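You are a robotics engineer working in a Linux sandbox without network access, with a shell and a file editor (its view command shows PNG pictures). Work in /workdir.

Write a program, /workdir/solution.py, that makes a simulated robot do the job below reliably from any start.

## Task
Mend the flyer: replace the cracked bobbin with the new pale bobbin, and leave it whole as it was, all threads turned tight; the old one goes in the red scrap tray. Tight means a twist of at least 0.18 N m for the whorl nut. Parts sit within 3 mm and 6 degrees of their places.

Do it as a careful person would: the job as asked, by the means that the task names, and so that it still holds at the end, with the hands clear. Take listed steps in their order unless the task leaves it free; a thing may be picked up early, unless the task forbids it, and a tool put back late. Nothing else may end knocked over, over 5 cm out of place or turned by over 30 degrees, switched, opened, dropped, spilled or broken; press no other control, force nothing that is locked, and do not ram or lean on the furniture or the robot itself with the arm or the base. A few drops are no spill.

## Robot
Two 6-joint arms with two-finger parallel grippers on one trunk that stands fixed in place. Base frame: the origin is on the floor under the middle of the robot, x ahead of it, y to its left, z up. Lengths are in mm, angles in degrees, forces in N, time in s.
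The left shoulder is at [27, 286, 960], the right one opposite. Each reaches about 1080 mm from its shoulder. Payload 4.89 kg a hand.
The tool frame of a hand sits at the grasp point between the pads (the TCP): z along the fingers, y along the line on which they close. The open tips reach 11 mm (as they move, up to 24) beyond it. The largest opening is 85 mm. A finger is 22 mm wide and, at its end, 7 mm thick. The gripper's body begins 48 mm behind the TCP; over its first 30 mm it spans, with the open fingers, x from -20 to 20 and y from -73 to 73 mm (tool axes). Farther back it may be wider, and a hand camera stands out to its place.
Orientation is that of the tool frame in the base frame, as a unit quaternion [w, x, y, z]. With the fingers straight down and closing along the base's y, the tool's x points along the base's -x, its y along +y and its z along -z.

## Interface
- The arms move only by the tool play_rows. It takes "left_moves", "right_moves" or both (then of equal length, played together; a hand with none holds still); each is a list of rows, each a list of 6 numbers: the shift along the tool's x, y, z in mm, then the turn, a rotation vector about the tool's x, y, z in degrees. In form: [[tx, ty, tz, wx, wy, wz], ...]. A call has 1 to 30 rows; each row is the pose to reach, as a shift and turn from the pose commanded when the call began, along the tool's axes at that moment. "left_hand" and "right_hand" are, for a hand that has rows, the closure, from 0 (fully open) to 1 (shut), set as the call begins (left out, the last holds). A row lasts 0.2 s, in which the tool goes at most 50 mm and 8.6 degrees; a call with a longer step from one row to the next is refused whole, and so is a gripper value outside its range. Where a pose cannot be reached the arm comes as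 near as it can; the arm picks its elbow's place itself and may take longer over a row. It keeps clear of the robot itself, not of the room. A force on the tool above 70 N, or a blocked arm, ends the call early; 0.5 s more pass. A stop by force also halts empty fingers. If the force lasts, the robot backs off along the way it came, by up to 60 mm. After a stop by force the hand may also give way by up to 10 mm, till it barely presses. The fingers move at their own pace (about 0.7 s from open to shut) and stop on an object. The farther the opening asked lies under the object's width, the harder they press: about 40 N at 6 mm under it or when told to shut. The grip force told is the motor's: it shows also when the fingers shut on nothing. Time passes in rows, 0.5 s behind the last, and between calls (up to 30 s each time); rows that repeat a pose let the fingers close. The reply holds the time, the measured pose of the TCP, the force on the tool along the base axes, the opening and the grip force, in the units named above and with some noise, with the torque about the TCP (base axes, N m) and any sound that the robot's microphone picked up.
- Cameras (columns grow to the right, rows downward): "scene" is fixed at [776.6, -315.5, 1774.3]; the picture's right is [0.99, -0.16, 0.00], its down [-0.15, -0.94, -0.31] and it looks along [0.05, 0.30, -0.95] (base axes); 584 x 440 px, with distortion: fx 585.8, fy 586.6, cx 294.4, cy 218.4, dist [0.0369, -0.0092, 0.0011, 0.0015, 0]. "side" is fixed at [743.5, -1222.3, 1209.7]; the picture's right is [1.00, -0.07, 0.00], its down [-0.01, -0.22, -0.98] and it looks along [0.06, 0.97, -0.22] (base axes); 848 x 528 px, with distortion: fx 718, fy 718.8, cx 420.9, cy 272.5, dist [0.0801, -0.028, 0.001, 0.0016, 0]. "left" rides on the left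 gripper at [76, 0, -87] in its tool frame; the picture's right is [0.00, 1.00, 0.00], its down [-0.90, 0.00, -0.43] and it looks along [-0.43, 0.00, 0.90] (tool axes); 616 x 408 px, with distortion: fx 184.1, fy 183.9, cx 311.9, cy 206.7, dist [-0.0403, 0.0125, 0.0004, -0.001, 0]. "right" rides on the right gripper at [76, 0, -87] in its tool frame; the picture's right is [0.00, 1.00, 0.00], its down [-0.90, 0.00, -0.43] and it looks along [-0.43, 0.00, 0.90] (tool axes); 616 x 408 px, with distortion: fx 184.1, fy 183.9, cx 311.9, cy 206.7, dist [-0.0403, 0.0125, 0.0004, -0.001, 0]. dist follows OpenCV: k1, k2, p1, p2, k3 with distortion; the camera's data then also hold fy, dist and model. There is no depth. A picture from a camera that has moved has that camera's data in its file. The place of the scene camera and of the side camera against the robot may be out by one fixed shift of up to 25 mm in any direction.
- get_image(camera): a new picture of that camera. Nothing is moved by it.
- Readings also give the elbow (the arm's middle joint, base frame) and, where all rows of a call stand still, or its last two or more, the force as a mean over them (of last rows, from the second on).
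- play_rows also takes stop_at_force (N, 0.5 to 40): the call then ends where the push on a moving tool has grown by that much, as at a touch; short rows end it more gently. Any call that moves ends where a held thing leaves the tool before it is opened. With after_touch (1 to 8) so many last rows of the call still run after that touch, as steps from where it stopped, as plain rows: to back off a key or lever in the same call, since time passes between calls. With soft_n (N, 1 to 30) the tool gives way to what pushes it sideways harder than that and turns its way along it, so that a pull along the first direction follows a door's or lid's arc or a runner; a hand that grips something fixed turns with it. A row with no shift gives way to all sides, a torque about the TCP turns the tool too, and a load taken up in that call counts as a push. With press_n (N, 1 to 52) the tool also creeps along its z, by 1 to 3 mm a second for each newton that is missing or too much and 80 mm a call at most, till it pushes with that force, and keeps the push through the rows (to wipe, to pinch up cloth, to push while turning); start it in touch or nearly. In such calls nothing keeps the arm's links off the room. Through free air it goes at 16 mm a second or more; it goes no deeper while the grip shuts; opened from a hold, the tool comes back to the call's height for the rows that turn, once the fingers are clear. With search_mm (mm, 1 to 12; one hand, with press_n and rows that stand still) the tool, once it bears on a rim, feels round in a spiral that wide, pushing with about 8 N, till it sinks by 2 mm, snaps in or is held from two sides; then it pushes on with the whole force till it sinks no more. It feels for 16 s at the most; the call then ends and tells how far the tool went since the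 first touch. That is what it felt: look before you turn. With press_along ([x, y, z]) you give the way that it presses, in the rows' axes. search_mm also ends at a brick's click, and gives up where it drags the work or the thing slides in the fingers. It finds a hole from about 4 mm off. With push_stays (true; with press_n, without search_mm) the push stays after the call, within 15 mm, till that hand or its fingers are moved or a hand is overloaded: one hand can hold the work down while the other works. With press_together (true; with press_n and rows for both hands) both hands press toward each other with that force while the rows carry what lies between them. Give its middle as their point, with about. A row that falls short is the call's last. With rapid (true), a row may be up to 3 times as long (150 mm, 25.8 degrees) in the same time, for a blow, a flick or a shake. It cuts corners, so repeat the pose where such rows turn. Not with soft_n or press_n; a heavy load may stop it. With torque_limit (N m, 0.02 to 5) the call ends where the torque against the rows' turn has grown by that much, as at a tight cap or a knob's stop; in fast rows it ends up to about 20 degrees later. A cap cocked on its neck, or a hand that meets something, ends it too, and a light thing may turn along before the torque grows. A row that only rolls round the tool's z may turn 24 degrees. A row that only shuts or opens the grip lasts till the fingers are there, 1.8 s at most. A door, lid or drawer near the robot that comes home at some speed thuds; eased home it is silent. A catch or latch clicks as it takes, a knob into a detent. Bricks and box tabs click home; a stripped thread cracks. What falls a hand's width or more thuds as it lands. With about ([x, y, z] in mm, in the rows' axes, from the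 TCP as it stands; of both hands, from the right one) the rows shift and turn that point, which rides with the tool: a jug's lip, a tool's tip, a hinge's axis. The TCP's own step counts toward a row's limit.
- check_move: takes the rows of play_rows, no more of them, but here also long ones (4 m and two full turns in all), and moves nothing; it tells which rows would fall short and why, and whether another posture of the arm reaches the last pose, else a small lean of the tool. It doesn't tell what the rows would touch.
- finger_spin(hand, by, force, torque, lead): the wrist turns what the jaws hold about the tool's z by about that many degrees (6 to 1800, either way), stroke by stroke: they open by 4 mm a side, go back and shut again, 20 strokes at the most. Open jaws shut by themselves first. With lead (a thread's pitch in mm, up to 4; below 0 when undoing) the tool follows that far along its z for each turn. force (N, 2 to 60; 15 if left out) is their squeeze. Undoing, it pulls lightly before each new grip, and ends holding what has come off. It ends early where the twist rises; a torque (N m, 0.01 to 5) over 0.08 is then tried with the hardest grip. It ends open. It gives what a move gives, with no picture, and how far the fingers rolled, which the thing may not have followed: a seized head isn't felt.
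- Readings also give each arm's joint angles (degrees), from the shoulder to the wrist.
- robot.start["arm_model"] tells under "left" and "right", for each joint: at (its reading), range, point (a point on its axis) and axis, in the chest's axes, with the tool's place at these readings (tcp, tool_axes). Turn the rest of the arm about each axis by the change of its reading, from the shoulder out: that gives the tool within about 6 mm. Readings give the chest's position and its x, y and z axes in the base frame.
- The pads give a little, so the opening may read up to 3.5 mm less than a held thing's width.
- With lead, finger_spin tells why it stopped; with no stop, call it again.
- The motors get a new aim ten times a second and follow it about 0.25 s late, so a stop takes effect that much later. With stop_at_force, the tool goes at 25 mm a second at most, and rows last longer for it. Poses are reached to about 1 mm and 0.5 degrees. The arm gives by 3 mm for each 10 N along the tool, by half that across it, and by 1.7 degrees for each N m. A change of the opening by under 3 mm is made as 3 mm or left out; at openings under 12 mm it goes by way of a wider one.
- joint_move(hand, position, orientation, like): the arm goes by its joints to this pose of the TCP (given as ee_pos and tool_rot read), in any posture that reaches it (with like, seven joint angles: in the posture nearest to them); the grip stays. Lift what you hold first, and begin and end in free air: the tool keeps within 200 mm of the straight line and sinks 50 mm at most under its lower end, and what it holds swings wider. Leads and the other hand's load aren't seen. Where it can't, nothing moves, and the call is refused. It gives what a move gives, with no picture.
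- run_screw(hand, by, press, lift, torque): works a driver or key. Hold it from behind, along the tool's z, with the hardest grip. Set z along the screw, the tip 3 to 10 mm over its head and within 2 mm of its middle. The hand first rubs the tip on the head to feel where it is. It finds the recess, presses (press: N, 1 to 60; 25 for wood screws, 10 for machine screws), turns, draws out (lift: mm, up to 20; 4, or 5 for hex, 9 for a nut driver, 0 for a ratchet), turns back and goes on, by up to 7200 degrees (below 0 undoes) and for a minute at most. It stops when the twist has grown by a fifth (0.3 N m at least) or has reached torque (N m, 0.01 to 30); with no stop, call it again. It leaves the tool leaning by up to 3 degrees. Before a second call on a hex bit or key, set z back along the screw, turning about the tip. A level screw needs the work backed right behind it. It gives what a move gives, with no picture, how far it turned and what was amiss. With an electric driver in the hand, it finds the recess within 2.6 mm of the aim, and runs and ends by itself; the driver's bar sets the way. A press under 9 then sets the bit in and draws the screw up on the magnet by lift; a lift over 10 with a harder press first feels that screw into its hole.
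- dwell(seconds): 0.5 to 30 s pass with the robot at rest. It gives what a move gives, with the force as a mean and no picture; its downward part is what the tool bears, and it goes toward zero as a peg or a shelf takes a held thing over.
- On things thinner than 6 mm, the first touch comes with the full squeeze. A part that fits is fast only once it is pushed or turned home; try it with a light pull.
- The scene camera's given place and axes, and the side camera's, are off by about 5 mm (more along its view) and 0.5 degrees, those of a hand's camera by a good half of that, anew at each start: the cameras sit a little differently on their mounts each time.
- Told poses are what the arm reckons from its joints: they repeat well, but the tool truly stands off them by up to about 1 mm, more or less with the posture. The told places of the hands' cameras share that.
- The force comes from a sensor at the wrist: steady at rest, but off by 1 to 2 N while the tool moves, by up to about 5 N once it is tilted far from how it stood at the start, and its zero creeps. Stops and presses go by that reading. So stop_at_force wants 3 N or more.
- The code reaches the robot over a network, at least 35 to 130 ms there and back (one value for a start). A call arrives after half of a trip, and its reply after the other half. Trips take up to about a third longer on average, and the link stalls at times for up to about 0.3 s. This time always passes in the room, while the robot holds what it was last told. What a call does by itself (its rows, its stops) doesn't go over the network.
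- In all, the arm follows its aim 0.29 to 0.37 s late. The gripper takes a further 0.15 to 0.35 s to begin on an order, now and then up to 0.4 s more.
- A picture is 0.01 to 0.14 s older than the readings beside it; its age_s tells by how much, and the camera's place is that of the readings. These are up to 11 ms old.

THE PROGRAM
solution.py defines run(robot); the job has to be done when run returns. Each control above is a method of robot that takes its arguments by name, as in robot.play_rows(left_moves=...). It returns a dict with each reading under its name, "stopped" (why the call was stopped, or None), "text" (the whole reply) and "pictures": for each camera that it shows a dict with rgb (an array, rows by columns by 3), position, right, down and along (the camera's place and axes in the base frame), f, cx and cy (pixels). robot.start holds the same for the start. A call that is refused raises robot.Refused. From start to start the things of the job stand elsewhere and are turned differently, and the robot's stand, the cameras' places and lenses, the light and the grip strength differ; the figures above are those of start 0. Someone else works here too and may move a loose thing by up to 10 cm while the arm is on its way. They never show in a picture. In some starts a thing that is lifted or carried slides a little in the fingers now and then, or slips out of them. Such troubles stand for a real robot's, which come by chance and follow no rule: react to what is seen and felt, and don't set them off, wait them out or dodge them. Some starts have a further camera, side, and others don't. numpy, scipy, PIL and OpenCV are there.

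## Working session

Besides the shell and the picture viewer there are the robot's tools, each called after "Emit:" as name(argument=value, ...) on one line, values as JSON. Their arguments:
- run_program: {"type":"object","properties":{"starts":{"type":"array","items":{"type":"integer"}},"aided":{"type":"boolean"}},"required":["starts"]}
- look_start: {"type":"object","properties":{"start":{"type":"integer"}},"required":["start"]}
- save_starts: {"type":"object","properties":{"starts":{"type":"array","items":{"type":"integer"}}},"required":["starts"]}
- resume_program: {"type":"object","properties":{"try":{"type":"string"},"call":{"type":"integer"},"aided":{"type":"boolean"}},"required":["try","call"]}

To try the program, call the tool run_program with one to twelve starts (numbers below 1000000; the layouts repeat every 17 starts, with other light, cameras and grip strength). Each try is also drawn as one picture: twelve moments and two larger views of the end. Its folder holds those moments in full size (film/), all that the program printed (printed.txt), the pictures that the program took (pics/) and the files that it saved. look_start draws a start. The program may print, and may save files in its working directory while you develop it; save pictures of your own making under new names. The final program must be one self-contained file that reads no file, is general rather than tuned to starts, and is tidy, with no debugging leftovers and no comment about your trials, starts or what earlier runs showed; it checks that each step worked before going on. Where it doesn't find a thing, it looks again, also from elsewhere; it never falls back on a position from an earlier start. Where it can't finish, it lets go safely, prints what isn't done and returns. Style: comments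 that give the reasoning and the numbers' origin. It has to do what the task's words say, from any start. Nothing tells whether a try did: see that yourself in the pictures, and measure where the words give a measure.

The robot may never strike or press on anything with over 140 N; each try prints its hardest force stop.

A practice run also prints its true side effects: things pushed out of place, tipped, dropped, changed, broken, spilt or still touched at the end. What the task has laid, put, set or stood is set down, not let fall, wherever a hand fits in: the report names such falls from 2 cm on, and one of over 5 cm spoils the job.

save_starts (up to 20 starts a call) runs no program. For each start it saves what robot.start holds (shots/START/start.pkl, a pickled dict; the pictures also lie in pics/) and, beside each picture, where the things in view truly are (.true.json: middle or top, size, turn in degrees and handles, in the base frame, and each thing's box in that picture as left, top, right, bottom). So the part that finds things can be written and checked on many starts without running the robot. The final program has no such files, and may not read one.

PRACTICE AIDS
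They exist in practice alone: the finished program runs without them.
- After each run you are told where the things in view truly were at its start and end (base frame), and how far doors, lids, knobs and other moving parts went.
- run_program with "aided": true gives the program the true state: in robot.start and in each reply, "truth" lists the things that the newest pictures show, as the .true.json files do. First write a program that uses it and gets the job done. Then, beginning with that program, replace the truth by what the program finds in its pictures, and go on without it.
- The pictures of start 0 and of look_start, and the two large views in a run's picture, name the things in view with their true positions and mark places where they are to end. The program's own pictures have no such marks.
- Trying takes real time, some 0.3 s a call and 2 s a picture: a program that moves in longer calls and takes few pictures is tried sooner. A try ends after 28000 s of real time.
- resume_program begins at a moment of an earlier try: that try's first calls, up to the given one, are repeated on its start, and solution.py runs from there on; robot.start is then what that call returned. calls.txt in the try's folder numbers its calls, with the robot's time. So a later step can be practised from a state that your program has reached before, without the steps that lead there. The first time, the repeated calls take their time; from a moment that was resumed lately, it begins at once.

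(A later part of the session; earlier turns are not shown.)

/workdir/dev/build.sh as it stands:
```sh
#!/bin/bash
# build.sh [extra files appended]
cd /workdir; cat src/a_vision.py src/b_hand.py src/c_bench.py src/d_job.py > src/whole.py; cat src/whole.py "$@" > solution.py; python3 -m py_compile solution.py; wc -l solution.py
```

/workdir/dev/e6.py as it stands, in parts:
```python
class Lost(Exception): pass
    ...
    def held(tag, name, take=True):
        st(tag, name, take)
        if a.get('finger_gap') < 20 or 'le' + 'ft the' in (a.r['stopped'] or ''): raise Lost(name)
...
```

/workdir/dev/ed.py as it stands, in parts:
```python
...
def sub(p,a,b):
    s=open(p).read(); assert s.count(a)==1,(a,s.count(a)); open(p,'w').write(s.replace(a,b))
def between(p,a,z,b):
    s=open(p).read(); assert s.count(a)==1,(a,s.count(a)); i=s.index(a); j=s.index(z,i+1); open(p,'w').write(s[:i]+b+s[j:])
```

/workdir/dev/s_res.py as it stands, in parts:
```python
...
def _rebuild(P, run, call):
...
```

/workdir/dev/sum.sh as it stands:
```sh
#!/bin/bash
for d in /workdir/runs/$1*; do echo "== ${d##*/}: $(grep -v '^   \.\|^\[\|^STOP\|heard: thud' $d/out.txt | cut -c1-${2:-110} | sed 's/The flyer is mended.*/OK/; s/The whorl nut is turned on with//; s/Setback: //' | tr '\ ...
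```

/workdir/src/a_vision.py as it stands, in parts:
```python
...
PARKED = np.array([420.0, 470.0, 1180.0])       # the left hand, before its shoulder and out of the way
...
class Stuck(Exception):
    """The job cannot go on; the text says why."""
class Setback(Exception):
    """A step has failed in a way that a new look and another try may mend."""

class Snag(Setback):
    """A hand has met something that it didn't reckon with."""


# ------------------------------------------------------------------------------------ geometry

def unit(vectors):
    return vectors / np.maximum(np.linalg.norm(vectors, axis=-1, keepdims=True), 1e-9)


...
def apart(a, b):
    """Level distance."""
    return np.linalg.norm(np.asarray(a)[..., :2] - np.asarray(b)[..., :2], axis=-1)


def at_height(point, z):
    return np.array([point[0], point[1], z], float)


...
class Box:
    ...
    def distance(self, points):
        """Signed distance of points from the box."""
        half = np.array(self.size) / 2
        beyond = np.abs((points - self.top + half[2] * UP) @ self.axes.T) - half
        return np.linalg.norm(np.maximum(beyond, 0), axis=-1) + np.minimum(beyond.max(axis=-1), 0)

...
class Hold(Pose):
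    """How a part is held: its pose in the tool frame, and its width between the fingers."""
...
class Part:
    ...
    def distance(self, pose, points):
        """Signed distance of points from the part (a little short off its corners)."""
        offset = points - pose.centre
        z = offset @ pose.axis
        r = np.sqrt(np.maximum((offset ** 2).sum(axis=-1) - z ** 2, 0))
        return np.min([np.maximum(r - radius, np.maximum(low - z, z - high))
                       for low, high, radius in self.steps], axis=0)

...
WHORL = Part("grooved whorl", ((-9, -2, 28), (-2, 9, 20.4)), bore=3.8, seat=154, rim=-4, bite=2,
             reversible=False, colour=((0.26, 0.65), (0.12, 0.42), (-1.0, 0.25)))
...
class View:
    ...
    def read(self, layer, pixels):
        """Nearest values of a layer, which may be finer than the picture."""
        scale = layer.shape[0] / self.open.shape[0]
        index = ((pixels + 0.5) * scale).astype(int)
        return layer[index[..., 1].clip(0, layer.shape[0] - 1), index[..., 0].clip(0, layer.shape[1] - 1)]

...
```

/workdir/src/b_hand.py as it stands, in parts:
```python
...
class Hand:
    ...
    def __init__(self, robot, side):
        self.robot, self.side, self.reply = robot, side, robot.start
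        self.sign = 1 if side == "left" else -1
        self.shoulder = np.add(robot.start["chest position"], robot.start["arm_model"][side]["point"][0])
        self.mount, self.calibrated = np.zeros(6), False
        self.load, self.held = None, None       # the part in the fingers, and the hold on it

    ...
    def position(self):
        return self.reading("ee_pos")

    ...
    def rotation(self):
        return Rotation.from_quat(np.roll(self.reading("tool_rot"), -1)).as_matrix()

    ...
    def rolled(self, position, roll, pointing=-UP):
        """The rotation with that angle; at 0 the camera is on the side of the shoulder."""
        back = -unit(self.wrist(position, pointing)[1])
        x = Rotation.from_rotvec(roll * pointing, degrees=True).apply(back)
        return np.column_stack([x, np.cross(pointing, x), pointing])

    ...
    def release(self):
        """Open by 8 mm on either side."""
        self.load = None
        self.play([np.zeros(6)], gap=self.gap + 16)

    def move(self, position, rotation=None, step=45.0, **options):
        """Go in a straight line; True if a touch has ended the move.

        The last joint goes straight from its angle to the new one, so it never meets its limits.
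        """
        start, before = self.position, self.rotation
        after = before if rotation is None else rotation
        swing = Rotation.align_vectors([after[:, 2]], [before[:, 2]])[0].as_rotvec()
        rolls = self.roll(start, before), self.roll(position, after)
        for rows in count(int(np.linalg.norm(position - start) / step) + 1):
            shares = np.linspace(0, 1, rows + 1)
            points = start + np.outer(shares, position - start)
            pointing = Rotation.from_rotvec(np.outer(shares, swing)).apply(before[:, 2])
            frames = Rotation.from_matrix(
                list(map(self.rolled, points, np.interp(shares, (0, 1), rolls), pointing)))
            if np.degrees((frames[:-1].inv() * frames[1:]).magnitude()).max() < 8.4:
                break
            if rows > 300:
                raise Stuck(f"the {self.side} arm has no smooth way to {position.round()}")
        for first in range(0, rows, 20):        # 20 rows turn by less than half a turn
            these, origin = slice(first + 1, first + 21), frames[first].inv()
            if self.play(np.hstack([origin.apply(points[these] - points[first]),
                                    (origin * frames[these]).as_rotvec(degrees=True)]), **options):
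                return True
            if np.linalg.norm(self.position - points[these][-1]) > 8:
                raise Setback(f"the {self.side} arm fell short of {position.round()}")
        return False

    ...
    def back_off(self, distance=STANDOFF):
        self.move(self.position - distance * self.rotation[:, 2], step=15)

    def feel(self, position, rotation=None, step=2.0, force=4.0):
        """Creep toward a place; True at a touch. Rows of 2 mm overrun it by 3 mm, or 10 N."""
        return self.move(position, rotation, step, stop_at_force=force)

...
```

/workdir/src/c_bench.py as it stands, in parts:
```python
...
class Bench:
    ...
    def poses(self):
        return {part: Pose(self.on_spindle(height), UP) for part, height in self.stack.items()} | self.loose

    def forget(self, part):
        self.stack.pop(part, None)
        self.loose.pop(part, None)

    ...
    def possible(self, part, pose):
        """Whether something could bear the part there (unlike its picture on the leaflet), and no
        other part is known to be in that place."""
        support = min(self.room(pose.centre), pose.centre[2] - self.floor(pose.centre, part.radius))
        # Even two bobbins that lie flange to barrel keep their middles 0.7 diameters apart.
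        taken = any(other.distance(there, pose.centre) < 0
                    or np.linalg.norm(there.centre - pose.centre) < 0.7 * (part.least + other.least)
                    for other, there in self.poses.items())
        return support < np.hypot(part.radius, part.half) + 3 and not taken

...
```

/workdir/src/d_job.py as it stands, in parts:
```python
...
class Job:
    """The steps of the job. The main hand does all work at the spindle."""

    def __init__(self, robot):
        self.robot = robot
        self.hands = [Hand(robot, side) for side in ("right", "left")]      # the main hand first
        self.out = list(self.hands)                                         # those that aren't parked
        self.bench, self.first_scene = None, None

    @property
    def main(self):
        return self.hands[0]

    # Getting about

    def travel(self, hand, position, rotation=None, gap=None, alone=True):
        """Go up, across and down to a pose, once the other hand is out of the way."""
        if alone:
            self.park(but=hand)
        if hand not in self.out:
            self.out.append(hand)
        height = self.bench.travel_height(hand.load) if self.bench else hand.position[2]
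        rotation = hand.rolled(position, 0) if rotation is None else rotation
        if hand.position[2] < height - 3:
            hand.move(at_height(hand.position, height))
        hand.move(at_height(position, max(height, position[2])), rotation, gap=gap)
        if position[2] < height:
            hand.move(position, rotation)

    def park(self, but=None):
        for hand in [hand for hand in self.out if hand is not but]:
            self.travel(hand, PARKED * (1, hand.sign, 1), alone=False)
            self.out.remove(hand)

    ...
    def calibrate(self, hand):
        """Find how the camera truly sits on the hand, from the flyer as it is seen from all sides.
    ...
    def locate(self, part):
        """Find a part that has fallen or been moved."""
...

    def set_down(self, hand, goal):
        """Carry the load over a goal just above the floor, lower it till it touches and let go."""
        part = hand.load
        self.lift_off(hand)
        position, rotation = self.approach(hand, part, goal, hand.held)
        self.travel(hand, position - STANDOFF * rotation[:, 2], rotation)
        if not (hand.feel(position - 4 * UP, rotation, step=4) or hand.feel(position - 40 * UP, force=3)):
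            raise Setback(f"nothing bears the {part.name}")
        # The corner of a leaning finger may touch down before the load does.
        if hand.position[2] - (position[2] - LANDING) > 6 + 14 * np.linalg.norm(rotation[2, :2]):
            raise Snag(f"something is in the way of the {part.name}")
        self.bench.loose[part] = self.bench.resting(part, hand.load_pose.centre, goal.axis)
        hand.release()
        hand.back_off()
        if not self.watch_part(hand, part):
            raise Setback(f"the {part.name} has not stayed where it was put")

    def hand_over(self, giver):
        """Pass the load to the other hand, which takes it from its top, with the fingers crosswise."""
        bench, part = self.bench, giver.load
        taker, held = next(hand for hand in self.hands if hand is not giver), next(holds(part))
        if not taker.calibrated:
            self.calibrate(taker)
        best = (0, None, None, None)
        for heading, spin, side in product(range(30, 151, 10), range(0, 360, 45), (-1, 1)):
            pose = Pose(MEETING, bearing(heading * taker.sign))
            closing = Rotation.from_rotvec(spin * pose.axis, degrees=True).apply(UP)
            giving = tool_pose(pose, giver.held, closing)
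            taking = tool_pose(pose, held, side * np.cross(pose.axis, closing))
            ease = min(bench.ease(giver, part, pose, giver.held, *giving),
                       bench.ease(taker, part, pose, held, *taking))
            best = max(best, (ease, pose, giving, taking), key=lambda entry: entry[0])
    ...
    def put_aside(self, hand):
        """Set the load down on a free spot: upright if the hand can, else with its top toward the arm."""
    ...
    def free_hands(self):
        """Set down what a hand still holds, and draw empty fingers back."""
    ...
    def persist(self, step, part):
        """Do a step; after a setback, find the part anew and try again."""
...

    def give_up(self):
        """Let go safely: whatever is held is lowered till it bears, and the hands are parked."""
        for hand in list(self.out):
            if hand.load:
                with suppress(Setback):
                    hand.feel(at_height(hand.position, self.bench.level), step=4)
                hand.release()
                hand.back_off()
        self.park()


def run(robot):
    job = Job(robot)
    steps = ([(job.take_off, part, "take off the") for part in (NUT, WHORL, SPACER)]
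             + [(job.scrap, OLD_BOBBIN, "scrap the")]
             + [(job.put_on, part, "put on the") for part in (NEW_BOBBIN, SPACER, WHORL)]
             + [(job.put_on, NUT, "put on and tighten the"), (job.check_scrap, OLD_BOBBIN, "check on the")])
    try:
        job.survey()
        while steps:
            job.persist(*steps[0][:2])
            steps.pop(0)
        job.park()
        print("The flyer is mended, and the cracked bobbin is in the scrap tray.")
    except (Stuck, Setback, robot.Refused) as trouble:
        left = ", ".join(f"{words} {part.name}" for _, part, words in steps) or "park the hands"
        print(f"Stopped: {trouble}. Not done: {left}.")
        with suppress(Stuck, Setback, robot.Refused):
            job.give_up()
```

```bash
cd /workdir && dev/sum.sh 016 100 | cut -c1-260; dev/sum.sh 024 60 | sed -E 's/: .*taps/ taps/'; for d in runs/016_* runs/024_*; do grep -A1 -B2 'follow_slide\[' $d/out.txt | grep -v '^   \.\|^--' | python3 -c "
import sys,re
L=sys.stdin.read().split('\n')
out=[]
for i,l in enumerate(L):
    if 'follow_slide' in l and i and i+1<len(L):
        f=lambda s:[float(x) for x in re.search(r'Box\(\[([^\]]*)\]',s).group(1).split()[:2]]
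        try:
            a,b=f(L[i-1]),f(L[i+1]); out.append(round(((a[0]-b[0])**2+(a[1]-b[1])**2)**.5,1))
        except Exception: pass
print(out)"; done
```

```text
== 016_start22: NOTE 139 move<travel<set_down left hand out of reach, approached as far as the arm can: row 5 (row 5|The whorl nut is tight at 0.32 N m.|OK|cpu 28 calls 318 pics 40 clock 541.3| taps 7
== 016_start31: the nylon spacer is not in the fingers.|The whorl nut is tight at 0.30 N m.|OK|cpu 41 calls 347 pics 50 clock 611.9| taps 10
== 016_start32: the grooved whorl is not where it was.|the grooved whorl is not where it was.|The whorl nut is tight at 0.35 N m.|OK|cpu 54 calls 328 pics 50 clock 605.0| taps 5
== 016_start33: The whorl nut is tight at 0.33 N m.|OK|cpu 26 calls 310 pics 40 clock 534.9| taps 4
== 016_start34: the whorl nut is not where it was.|The whorl nut is tight at 0.32 N m.|OK|cpu 39 calls 322 pics 45 clock 598.6| taps 4
== 016_start35: the grooved whorl has missed the spindle.|The whorl nut is tight at 0.31 N m.|OK|cpu 42 calls 436 pics 50 clock 683.1| taps 32
== 016_start36: the pale bobbin is not in the fingers.|The whorl nut is tight at 0.31 N m.|OK|cpu 48 calls 340 pics 48 clock 601.5| taps 4
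== 016_start37: The whorl nut is tight at 0.34 N m.|OK|cpu 29 calls 297 pics 40 clock 507.2| taps 4
== 016_start38: the whorl nut is not in the fingers.|The whorl nut is tight at 0.34 N m.|OK|cpu 89 calls 374 pics 62 clock 726.0| taps 7
== 024_start110 taps 3
== 024_start111 taps 52
== 024_start112 taps 0
== 024_start113 taps 15
== 024_start114 taps 6
== 024_start115 taps 4
== 024_start116 taps 0
== 024_start117 taps 6
== 024_start118 taps 4
[0.1, 0.1, 0.2, 0.2]
[0.2, 0.4, 0.1, 0.1]
[0.2, 0.1, 0.3, 0.4]
[0.3, 0.1, 0.2, 0.4]
[0.4, 0.1, 0.4, 0.3]
[0.1, 0.5, 0.4, 0.1, 0.2]
[0.3, 0.1, 0.1, 0.4]
[0.6, 0.3, 0.4, 1.4]
[0.1, 0.5, 0.1, 0.4]
[0.4, 0.6, 0.1]
[0.5, 0.2, 3.9, 0.4]
[]
[0.3, 0.4, 0.1, 0.3]
[0.3, 0.6, 0.8, 0.5]
[0.2, 0.4, 0.2, 0.4]
[]
[0.2, 0.1, 0.4, 0.0]
[0.2, 0.2, 0.1, 0.3]
```

```bash
cd /workdir && cat dev/ed.py && python3 - <<'E'
import sys; sys.path.insert(0,'dev')
from ed import *
sub(C,'''        taken = any(other.distance(there, pose.centre) < 0
                    or np.linalg.norm(there.centre - pose.centre) < 0.7 * (part.least + other.least)
                    for other, there in self.poses.items())''',
'''        taken = any(other.distance(there, pose.centre) < 0
                    or other.steps is part.steps and np.linalg.norm(there.centre - pose.centre) < 1.4 * part.radius
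                    for other, there in self.poses.items())''')
E
grep -n 'least' src/[a-d]_*.py
```

```text
A,B,C,D=['/workdir/src/'+n for n in('a_vision.py','b_hand.py','c_bench.py','d_job.py')]
def sub(p,a,b):
    s=open(p).read(); assert s.count(a)==1,(a,s.count(a)); open(p,'w').write(s.replace(a,b))
def between(p,a,z,b):
    s=open(p).read(); assert s.count(a)==1,(a,s.count(a)); i=s.index(a); j=s.index(z,i+1); open(p,'w').write(s[:i]+b+s[j:])
src/a_vision.py:19:from scipy.optimize import least_squares
src/a_vision.py:177:    def least(self):
src/a_vision.py:405:        change = least_squares(misses, change, loss="cauchy", f_scale=max(0.4, reach / 3),
src/c_bench.py:88:        """The least distance of the points from the leaflet, if the table is free so far behind the board."""
```

```bash
cd /workdir && python3 - <<'E'
import sys; sys.path.insert(0,'dev')
from ed import *
sub(A,'''    @property
    def least(self):
        """Half of its smallest extent."""
        return min(self.half, self.radius)

''','')
sub(C,'''        # Even two bobbins that lie flange to barrel keep their middles 0.7 diameters apart.
        taken = any(other.distance(there, pose.centre) < 0
                    or other.steps is part.steps and np.linalg.norm(there.centre - pose.centre) < 1.4 * part.radius
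                    for other, there in self.poses.items())''',
'''        # Two bobbins keep their middles 39 mm apart, even if they lie flange to barrel.
        taken = any(other.distance(there, pose.centre) < 0
                    or other.steps is part.steps and np.linalg.norm(there.centre - pose.centre) < 39
                    for other, there in self.poses.items())''')
sub(A,'''class Snag(Setback):
    """A hand has met something that it didn't reckon with."""
''','''class Snag(Setback):
    """A hand has met something that it didn't reckon with."""


class FellShort(Setback):
    """An arm could not follow the way that it was given."""
''')
sub(B,'''raise Setback(f"the {self.side} arm fell short''','''raise FellShort(f"the {self.side} arm fell short''')
sub(B,'''        self.shoulder = np.add(robot.start["chest position"], robot.start["arm_model"][side]["point"][0])
''','''        self.shoulder = np.add(robot.start["chest position"], robot.start["arm_model"][side]["point"][0])
        self.parking = PARKED * (1, self.sign, 1)
''')
sub(D,'''        hand.move(at_height(position, max(height, position[2])), rotation, gap=gap)
''','''        above = at_height(position, max(height, position[2]))
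        try:
            hand.move(above, rotation, gap=gap)
        except FellShort:       # a wide swing can bring the wrist up against the trunk: go round
            hand.move(hand.parking, hand.rolled(hand.parking, 0))
            hand.move(above, rotation)
''')
sub(D,'''self.travel(hand, PARKED * (1, hand.sign, 1), alone=False)''','''self.travel(hand, hand.parking, alone=False)''')
sub(D,'''        if not taker.calibrated:
            self.calibrate(taker)
        best''','''        held.centre[2] -= 5     # a deep bite, as a part that was picked up askew may sit 10 degrees off
        if not taker.calibrated:
            self.calibrate(taker)
        best''')
between(D,'    def give_up(self):','\n\ndef run(','''    def give_up(self):
        """Let go safely: what can't be put aside is lowered till it bears. Then park the hands."""
        with suppress(Stuck, Setback):
            self.free_hands()
        for hand in list(self.out):
            if hand.load:
                with suppress(Setback):
                    hand.feel(at_height(hand.position, self.bench.level), step=4)
                hand.release()
                hand.back_off()
        self.park()
''')
E
grep -n 'self.bench\b' src/d_job.py | sed -n 1,3p; cat dev/s_x.py
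```

```text
12:        self.bench, self.first_scene = None, None
26:        height = self.bench.travel_height(hand.load) if self.bench else hand.position[2]
46:        bench = self.bench
def _scenario(P):
    job, hand, b = _rebuild(P, '019_start106', 560); b.forget(NUT)
    job.locate(NUT); job.persist(job.put_on, NUT); job.park()
```

```bash
cd /workdir && python3 - <<'E'
import sys; sys.path.insert(0,'dev')
from ed import *
sub(D,'''        with suppress(Stuck, Setback):
            self.free_hands()
''','''        if self.bench:
            with suppress(Stuck, Setback):
                self.free_hands()
''')
E
cat > dev/s_x.py <<'E'
def _scenario(P):
    job, hand, b = _rebuild(P, '024_start116', 169); b.forget(WHORL)
    for h in job.hands: h.calibrated = True
    job.hands[1].mount = np.array([-3.6, 2.51, 0.72, 0.56, 0.87, -0.26])
    hand.load, hand.held = WHORL, Hold(np.array([-1.7, 0.3, 22.3]), unit(np.array([-0.5, 0.01, 0.87])), 56)
    job.out = [hand]
    if P.start['clock'] < 360: job.put_aside(job.hand_over(hand))
    else: job.free_hands()
    job.locate(WHORL); job.persist(job.take_off, WHORL); job.park()
E
dev/build.sh dev/harness.py dev/s_res.py dev/s_x.py; sed -n 170,173p runs/024_start116/calls.txt
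```

```text
1707 solution.py
170 343.2 s get_image
171 345.3 s play_rows
172 348.9 s play_rows
173 353.6 s play_rows
```

Emit:
resume_program(try="024_start116", call=172, aided=true)

```text
start 116: the program ran to its end; ended at 397 s after 15 calls; force stops 0; side effects: flyer whorl is still touched; picture: runs/025_start116/film.png
truly, at the start (base frame, mm): spinning flyer middle [726.0, 5.0, 836.0], turned -23.0 degrees; pale bobbin middle [606.0, 237.0, 788.0], turned 135.0 degrees; nylon spacer middle [728.0, 11.0, 888.0], turned -23.0 degrees; grooved whorl middle [728.0, 11.0, 902.0], turned -23.0 degrees; whorl nut middle [728.0, 11.0, 918.0], turned -23.0 degrees; cracked bobbin middle [728.0, 11.0, 844.0], turned -23.0 degrees; red scrap tray top [871.0, -117.0, 752.0], turned -136.0 degrees
truly, at the end (base frame, mm): spinning flyer middle [725.0, 5.0, 836.0], turned -18.0 degrees; pale bobbin middle [607.0, 237.0, 788.0], turned 135.0 degrees; nylon spacer middle [727.0, 10.0, 888.0], turned -18.0 degrees; grooved whorl middle [441.0, 155.0, 763.0], turned 82.0 degrees; whorl nut middle [562.0, 111.0, 755.0], turned -48.0 degrees; cracked bobbin middle [727.0, 10.0, 844.0], turned -18.0 degrees; red scrap tray top [871.0, -116.0, 752.0], turned -136.0 degrees; blue work board middle [668.0, 21.0, 744.0], turned -46.0 degrees
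```

Emit:
resume_program(try="024_start116", call=183, aided=true)

```text
start 116: the program ran to its end; ended at 409 s after 18 calls; force stops 0; side effects: none; picture: runs/026_start116/film.png
truly, at the start (base frame, mm): spinning flyer middle [726.0, 5.0, 836.0], turned -23.0 degrees; pale bobbin middle [606.0, 237.0, 788.0], turned 135.0 degrees; nylon spacer middle [728.0, 11.0, 888.0], turned -23.0 degrees; grooved whorl middle [728.0, 11.0, 902.0], turned -23.0 degrees; whorl nut middle [728.0, 11.0, 918.0], turned -23.0 degrees; cracked bobbin middle [728.0, 11.0, 844.0], turned -23.0 degrees; red scrap tray top [871.0, -117.0, 752.0], turned -136.0 degrees
truly, at the end (base frame, mm): spinning flyer middle [725.0, 5.0, 836.0], turned -18.0 degrees; pale bobbin middle [607.0, 237.0, 788.0], turned 135.0 degrees; nylon spacer middle [727.0, 10.0, 888.0], turned -18.0 degrees; grooved whorl middle [428.0, 187.0, 757.0], turned -11.0 degrees; whorl nut middle [562.0, 111.0, 755.0], turned -48.0 degrees; cracked bobbin middle [727.0, 10.0, 844.0], turned -18.0 degrees; red scrap tray top [871.0, -116.0, 752.0], turned -136.0 degrees; blue work board middle [668.0, 21.0, 744.0], turned -46.0 degrees
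```

```bash
cd /workdir; cut -c1-250 runs/025_start116/out.txt | tail -40; echo; cut -c1-250 runs/026_start116/out.txt | tail -40
```

```text
   . 1 t361.4 l move<travel<hand_over n20 p[467.3, 98.7, 1140.1] F[-3.7, -0.3, -1.1] M0.04 gap56.3/37.4 j-71.9 
   . 2 t363.3 l move<travel<hand_over n5 p[478.4, 5.6, 1130.9] F[-4.6, -0.2, -1.1] M0.08 gap56.3/37.3 j-89.9 
   . 3 t367.0 r move<travel<hand_over n15 p[600.0, -83.2, 1127.6] F[0.8, 4.6, -0.1] M0.59 gap72.5/0.0 j0.6 
   . 4 t368.0 l move<settle<hand_over n1 p[479.0, 5.9, 1129.4] F[-4.2, -0.4, -0.9] M0.07 gap56.3/37.7 j-89.9 
   . 5 t369.0 l move<settle<hand_over n1 p[478.0, 5.2, 1130.3] F[-4.4, -0.3, -1.1] M0.06 gap56.3/37.4 j-89.8 
   . 6 t370.4 r move<hand_over<_scenario n3 p[525.1, -21.6, 1130.9] F[0.3, 4.7, 0.1] M0.58 gap72.5/0.1 j-0.4 
   . 7 t373.8 r move<feel<hand_over n13 p[507.3, -5.5, 1130.1] F[0.7, 4.2, 0.0] M0.57 gap72.5/0.2 j0.1 
   . 8 t376.0 r grip<hand_over<_scenario n1 p[507.3, -6.4, 1129.9] F[-1.6, 0.0, -0.1] M0.63 gap54.9/37.7 j0.0 
   . 9 t378.2 l release<hand_over<_scenario n1 p[479.3, 7.9, 1130.7] F[-4.6, -0.4, -1.0] M0.09 gap73.1/0.1 j-89.7 
   . 10 t380.6 l move<back_off<hand_over n8 p[359.6, 26.4, 1131.0] F[-3.8, -0.6, -0.6] M0.09 gap73.1/0.0 j-89.6 
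[0-10 t380.6] hand_over[left] -> right 
[10-10 t380.6] free_spot[grooved whorl,[left,right]] -> [442.37 155.39 748.2 ] truth [498.0, 3.0, 1130.0] 99
   . 11 t385.7 l move<travel<park n20 p[404.6, 355.2, 1167.2] F[-1.8, -0.6, 0.2] M0.04 gap73.1/0.0 j-23.3 
   . 12 t387.9 l move<travel<park n7 p[421.0, 470.1, 1179.8] F[-0.8, 0.2, 0.4] M-0.01 gap73.1/0.1 j-0.2 
   . 13 t392.2 r move<travel<set_down n18 p[443.4, 156.3, 985.1] F[0.0, 0.2, 0.5] M0.01 gap54.3/37.0 j0.5 
   . 14 t393.8 r move<travel<set_down n4 p[441.9, 155.8, 821.7] F[-0.1, 0.6, 0.7] M0.02 gap54.3/37.2 j0.6 
   . 15 t397.3 r move<feel<set_down n13 p[442.2, 155.4, 776.0] F[0.0, 0.5, 0.6] M0.02 gap54.3/36.1 j0.0 stopped in row 13 (right hand): the force on the tool change
Traceback (most recent call last):
  File "solution.py", line 1665, in run
    try: globals().get('_scenario', _plain_run)(P)
         ~~~~~~~~~~~~~~~~~~~~~~~~~~~~~~~~~~~~~~^^^
  File "solution.py", line 1705, in _scenario
    if P.start['clock'] < 360: job.put_aside(job.hand_over(hand))
                               ~~~~~~~~~~~~~^^^^^^^^^^^^^^^^^^^^^
  File "solution.py", line 1297, in put_aside
    self.set_down(hand, goal)
    ~~~~~~~~~~~~~^^^^^^^^^^^^
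  File "solution.py", line 1642, in w
    r = f(*a, **k)
  File "solution.py", line 1250, in set_down
    raise Snag(f"something is in the way of the {part.name}")
<run_path>.Snag: something is in the way of the grooved whorl
CRASH
cpu 8 calls 15 pics 0 clock 397.3

[0-0 t374.9] free_spot[grooved whorl,[left,right]] -> [442.37 155.39 748.2 ] truth [497.0, 0.0, 1129.0] 99
   . 1 t384.9 l move<travel<set_down n20 p[474.0, 65.5, 1042.6] F[-1.7, -1.2, 2.8] M-0.12 gap56.3/37.3 j65.3 
   . 2 t388.2 l move<travel<set_down n13 p[471.8, 104.4, 985.1] F[0.9, 0.7, 2.9] M0.11 gap56.3/38.0 j165.9 
   . 3 t389.8 l move<travel<set_down n4 p[471.1, 103.0, 818.4] F[1.0, 0.6, 3.1] M0.11 gap56.3/38.0 j165.2 
   . 4 t392.9 l move<feel<set_down n12 p[452.2, 137.8, 791.7] F[1.0, 0.9, 2.9] M0.14 gap56.3/37.5 j164.9 
   . 5 t394.9 l move<feel<set_down n18 p[452.4, 137.7, 783.6] F[0.8, 0.8, 3.5] M0.12 gap56.3/37.8 j165.0 stopped in row 7 (left hand): the force on the tool changed 
   . 6 t396.2 l release<set_down<put_aside n1 p[452.4, 137.7, 783.6] F[1.1, 0.6, 3.4] M0.14 gap73.1/0.0 j164.9 
   . 7 t397.6 l move<back_off<set_down n3 p[471.5, 104.1, 806.5] F[0.8, 1.0, 2.7] M0.13 gap73.1/0.1 j165.8 
   . 9 t399.7 l move<travel<look_around n4 p[471.4, 104.1, 985.1] F[0.9, 0.8, 3.1] M0.12 gap73.1/0.0 j165.7 
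   . 10 t402.2 l move<travel<look_around n8 p[442.0, 155.2, 985.6] F[-0.5, -0.2, 0.8] M0.02 gap85.1/0.0 j135.0 
   . 11 t403.5 l move<travel<look_around n3 p[442.5, 155.7, 875.7] F[-0.2, -0.3, 0.8] M0.01 gap85.1/0.0 j134.9 
   . 13 t405.2 l <genexpr><twist<look_around n4 p[442.3, 155.6, 875.7] F[-0.3, 0.0, 0.9] M0.0 gap85.1/0.0 j44.7 
   . 15 t406.9 l <genexpr><twist<look_around n4 p[442.3, 155.5, 875.7] F[-0.3, 0.0, 0.7] M0.01 gap85.1/0.0 j-45.2 
   . 17 t408.6 l <genexpr><twist<look_around n4 p[442.5, 155.5, 875.8] F[-0.1, 0.3, 0.9] M0.01 gap85.1/0.0 j-135.0 
[18-18 t408.6] find[grooved whorl,[],[442.13 155.08 776.2 ]] -> Pose([427.6 187.2 757.2],[ 0.  0. -1.]) truth [428.0, 187.0, 757.0] 180
[18-18 t408.6] find[grooved whorl,[],[427.61 187.18 757.2 ]] -> Pose([427.6 187.2 757.2],[ 0.  0. -1.]) truth [428.0, 187.0, 757.0] 180
[8-18 t408.6] locate[grooved whorl] -> None truth [428.0, 187.0, 757.0] 180
[7-18 t408.6] watch_part[left,grooved whorl] -> False truth [428.0, 187.0, 757.0] 180
Traceback (most recent call last):
  File "solution.py", line 1665, in run
    try: globals().get('_scenario', _plain_run)(P)
         ~~~~~~~~~~~~~~~~~~~~~~~~~~~~~~~~~~~~~~^^^
  File "solution.py", line 1706, in _scenario
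    else: job.free_hands()
          ~~~~~~~~~~~~~~^^
  File "solution.py", line 1540, in free_hands
    self.put_aside(hand)
    ~~~~~~~~~~~~~~^^^^^^
  File "solution.py", line 1297, in put_aside
    self.set_down(hand, goal)
    ~~~~~~~~~~~~~^^^^^^^^^^^^
  File "solution.py", line 1642, in w
    r = f(*a, **k)
  File "solution.py", line 1255, in set_down
    raise Setback(f"the {part.name} has not stayed where it was put")
<run_path>.Setback: the grooved whorl has not stayed where it was put
CRASH
cpu 25 calls 18 pics 5 clock 408.6
```

```bash
cd /workdir && python3 - <<'E'
import sys; sys.path.insert(0,'dev')
from ed import *
sub(D,'''    def set_down(self, hand, goal):
        """Carry the load over a goal just above the floor, lower it till it touches and let go."""
''','''    def set_down(self, hand, goal, early=6.0):
        """Carry the load over a goal just above the floor, lower it till it touches and let go.

        It may touch so much too early; the default is less than the thinnest part's height.
        """
''')
sub(D,'> 6 + 14 * np.linalg.norm(rotation[2, :2]):','> early + 14 * np.linalg.norm(rotation[2, :2]):')
sub(D,'''                self.set_down(hand, goal)
                return
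        raise Stuck(f"there is no place''','''                self.set_down(hand, goal, early=16)     # after a mishap it may sit askew in the fingers
                return
        raise Stuck(f"there is no place''')
E
cat > dev/s_x.py <<'E'
def _scenario(P):
    job, hand, b = _rebuild(P, '024_start116', 169); b.forget(WHORL)
    for h in job.hands: h.calibrated = True
    job.hands[1].mount = np.array([-3.6, 2.51, 0.72, 0.56, 0.87, -0.26])
    hand.load, hand.held = WHORL, Hold(np.array([-1.7, 0.3, 22.3]), unit(np.array([-0.5, 0.01, 0.87])), 56)
    job.out = [hand]
    try:
        if P.start['clock'] < 360: job.put_aside(job.hand_over(hand))
        else: job.free_hands()
    except Setback as e: print('SETBACK', e)
    job.locate(WHORL); job.persist(job.take_off, WHORL); job.park()
E
dev/build.sh dev/harness.py dev/s_res.py dev/s_x.py
```

```text
1712 solution.py
```

Emit:
resume_program(try="024_start116", call=172, aided=true)

```text
start 116: the program ran to its end; ended at 465 s after 48 calls; force stops 0; side effects: none; picture: runs/027_start116/film.png
truly, at the start (base frame, mm): spinning flyer middle [726.0, 5.0, 836.0], turned -23.0 degrees; pale bobbin middle [606.0, 237.0, 788.0], turned 135.0 degrees; nylon spacer middle [728.0, 11.0, 888.0], turned -23.0 degrees; grooved whorl middle [728.0, 11.0, 902.0], turned -23.0 degrees; whorl nut middle [728.0, 11.0, 918.0], turned -23.0 degrees; cracked bobbin middle [728.0, 11.0, 844.0], turned -23.0 degrees; red scrap tray top [871.0, -117.0, 752.0], turned -136.0 degrees
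truly, at the end (base frame, mm): spinning flyer middle [725.0, 5.0, 836.0], turned -18.0 degrees; pale bobbin middle [607.0, 237.0, 788.0], turned 135.0 degrees; nylon spacer middle [727.0, 10.0, 888.0], turned -18.0 degrees; grooved whorl middle [441.0, 156.0, 757.0], turned 79.0 degrees; whorl nut middle [562.0, 111.0, 755.0], turned -48.0 degrees; cracked bobbin middle [727.0, 10.0, 844.0], turned -18.0 degrees; red scrap tray top [871.0, -116.0, 752.0], turned -136.0 degrees
```

Emit:
resume_program(try="024_start116", call=184, aided=true)

```text
start 116: the program ran to its end; ended at 590 s after 79 calls; force stops 0; side effects: none; picture: runs/028_start116/film.png
truly, at the start (base frame, mm): spinning flyer middle [726.0, 5.0, 836.0], turned -23.0 degrees; pale bobbin middle [606.0, 237.0, 788.0], turned 135.0 degrees; nylon spacer middle [728.0, 11.0, 888.0], turned -23.0 degrees; grooved whorl middle [728.0, 11.0, 902.0], turned -23.0 degrees; whorl nut middle [728.0, 11.0, 918.0], turned -23.0 degrees; cracked bobbin middle [728.0, 11.0, 844.0], turned -23.0 degrees; red scrap tray top [871.0, -117.0, 752.0], turned -136.0 degrees
truly, at the end (base frame, mm): spinning flyer middle [725.0, 5.0, 836.0], turned -18.0 degrees; pale bobbin middle [607.0, 237.0, 788.0], turned 135.0 degrees; nylon spacer middle [727.0, 10.0, 888.0], turned -18.0 degrees; grooved whorl middle [442.0, 156.0, 757.0], turned -87.0 degrees; whorl nut middle [562.0, 111.0, 755.0], turned -48.0 degrees; cracked bobbin middle [727.0, 10.0, 844.0], turned -18.0 degrees; red scrap tray top [871.0, -116.0, 752.0], turned -136.0 degrees
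```

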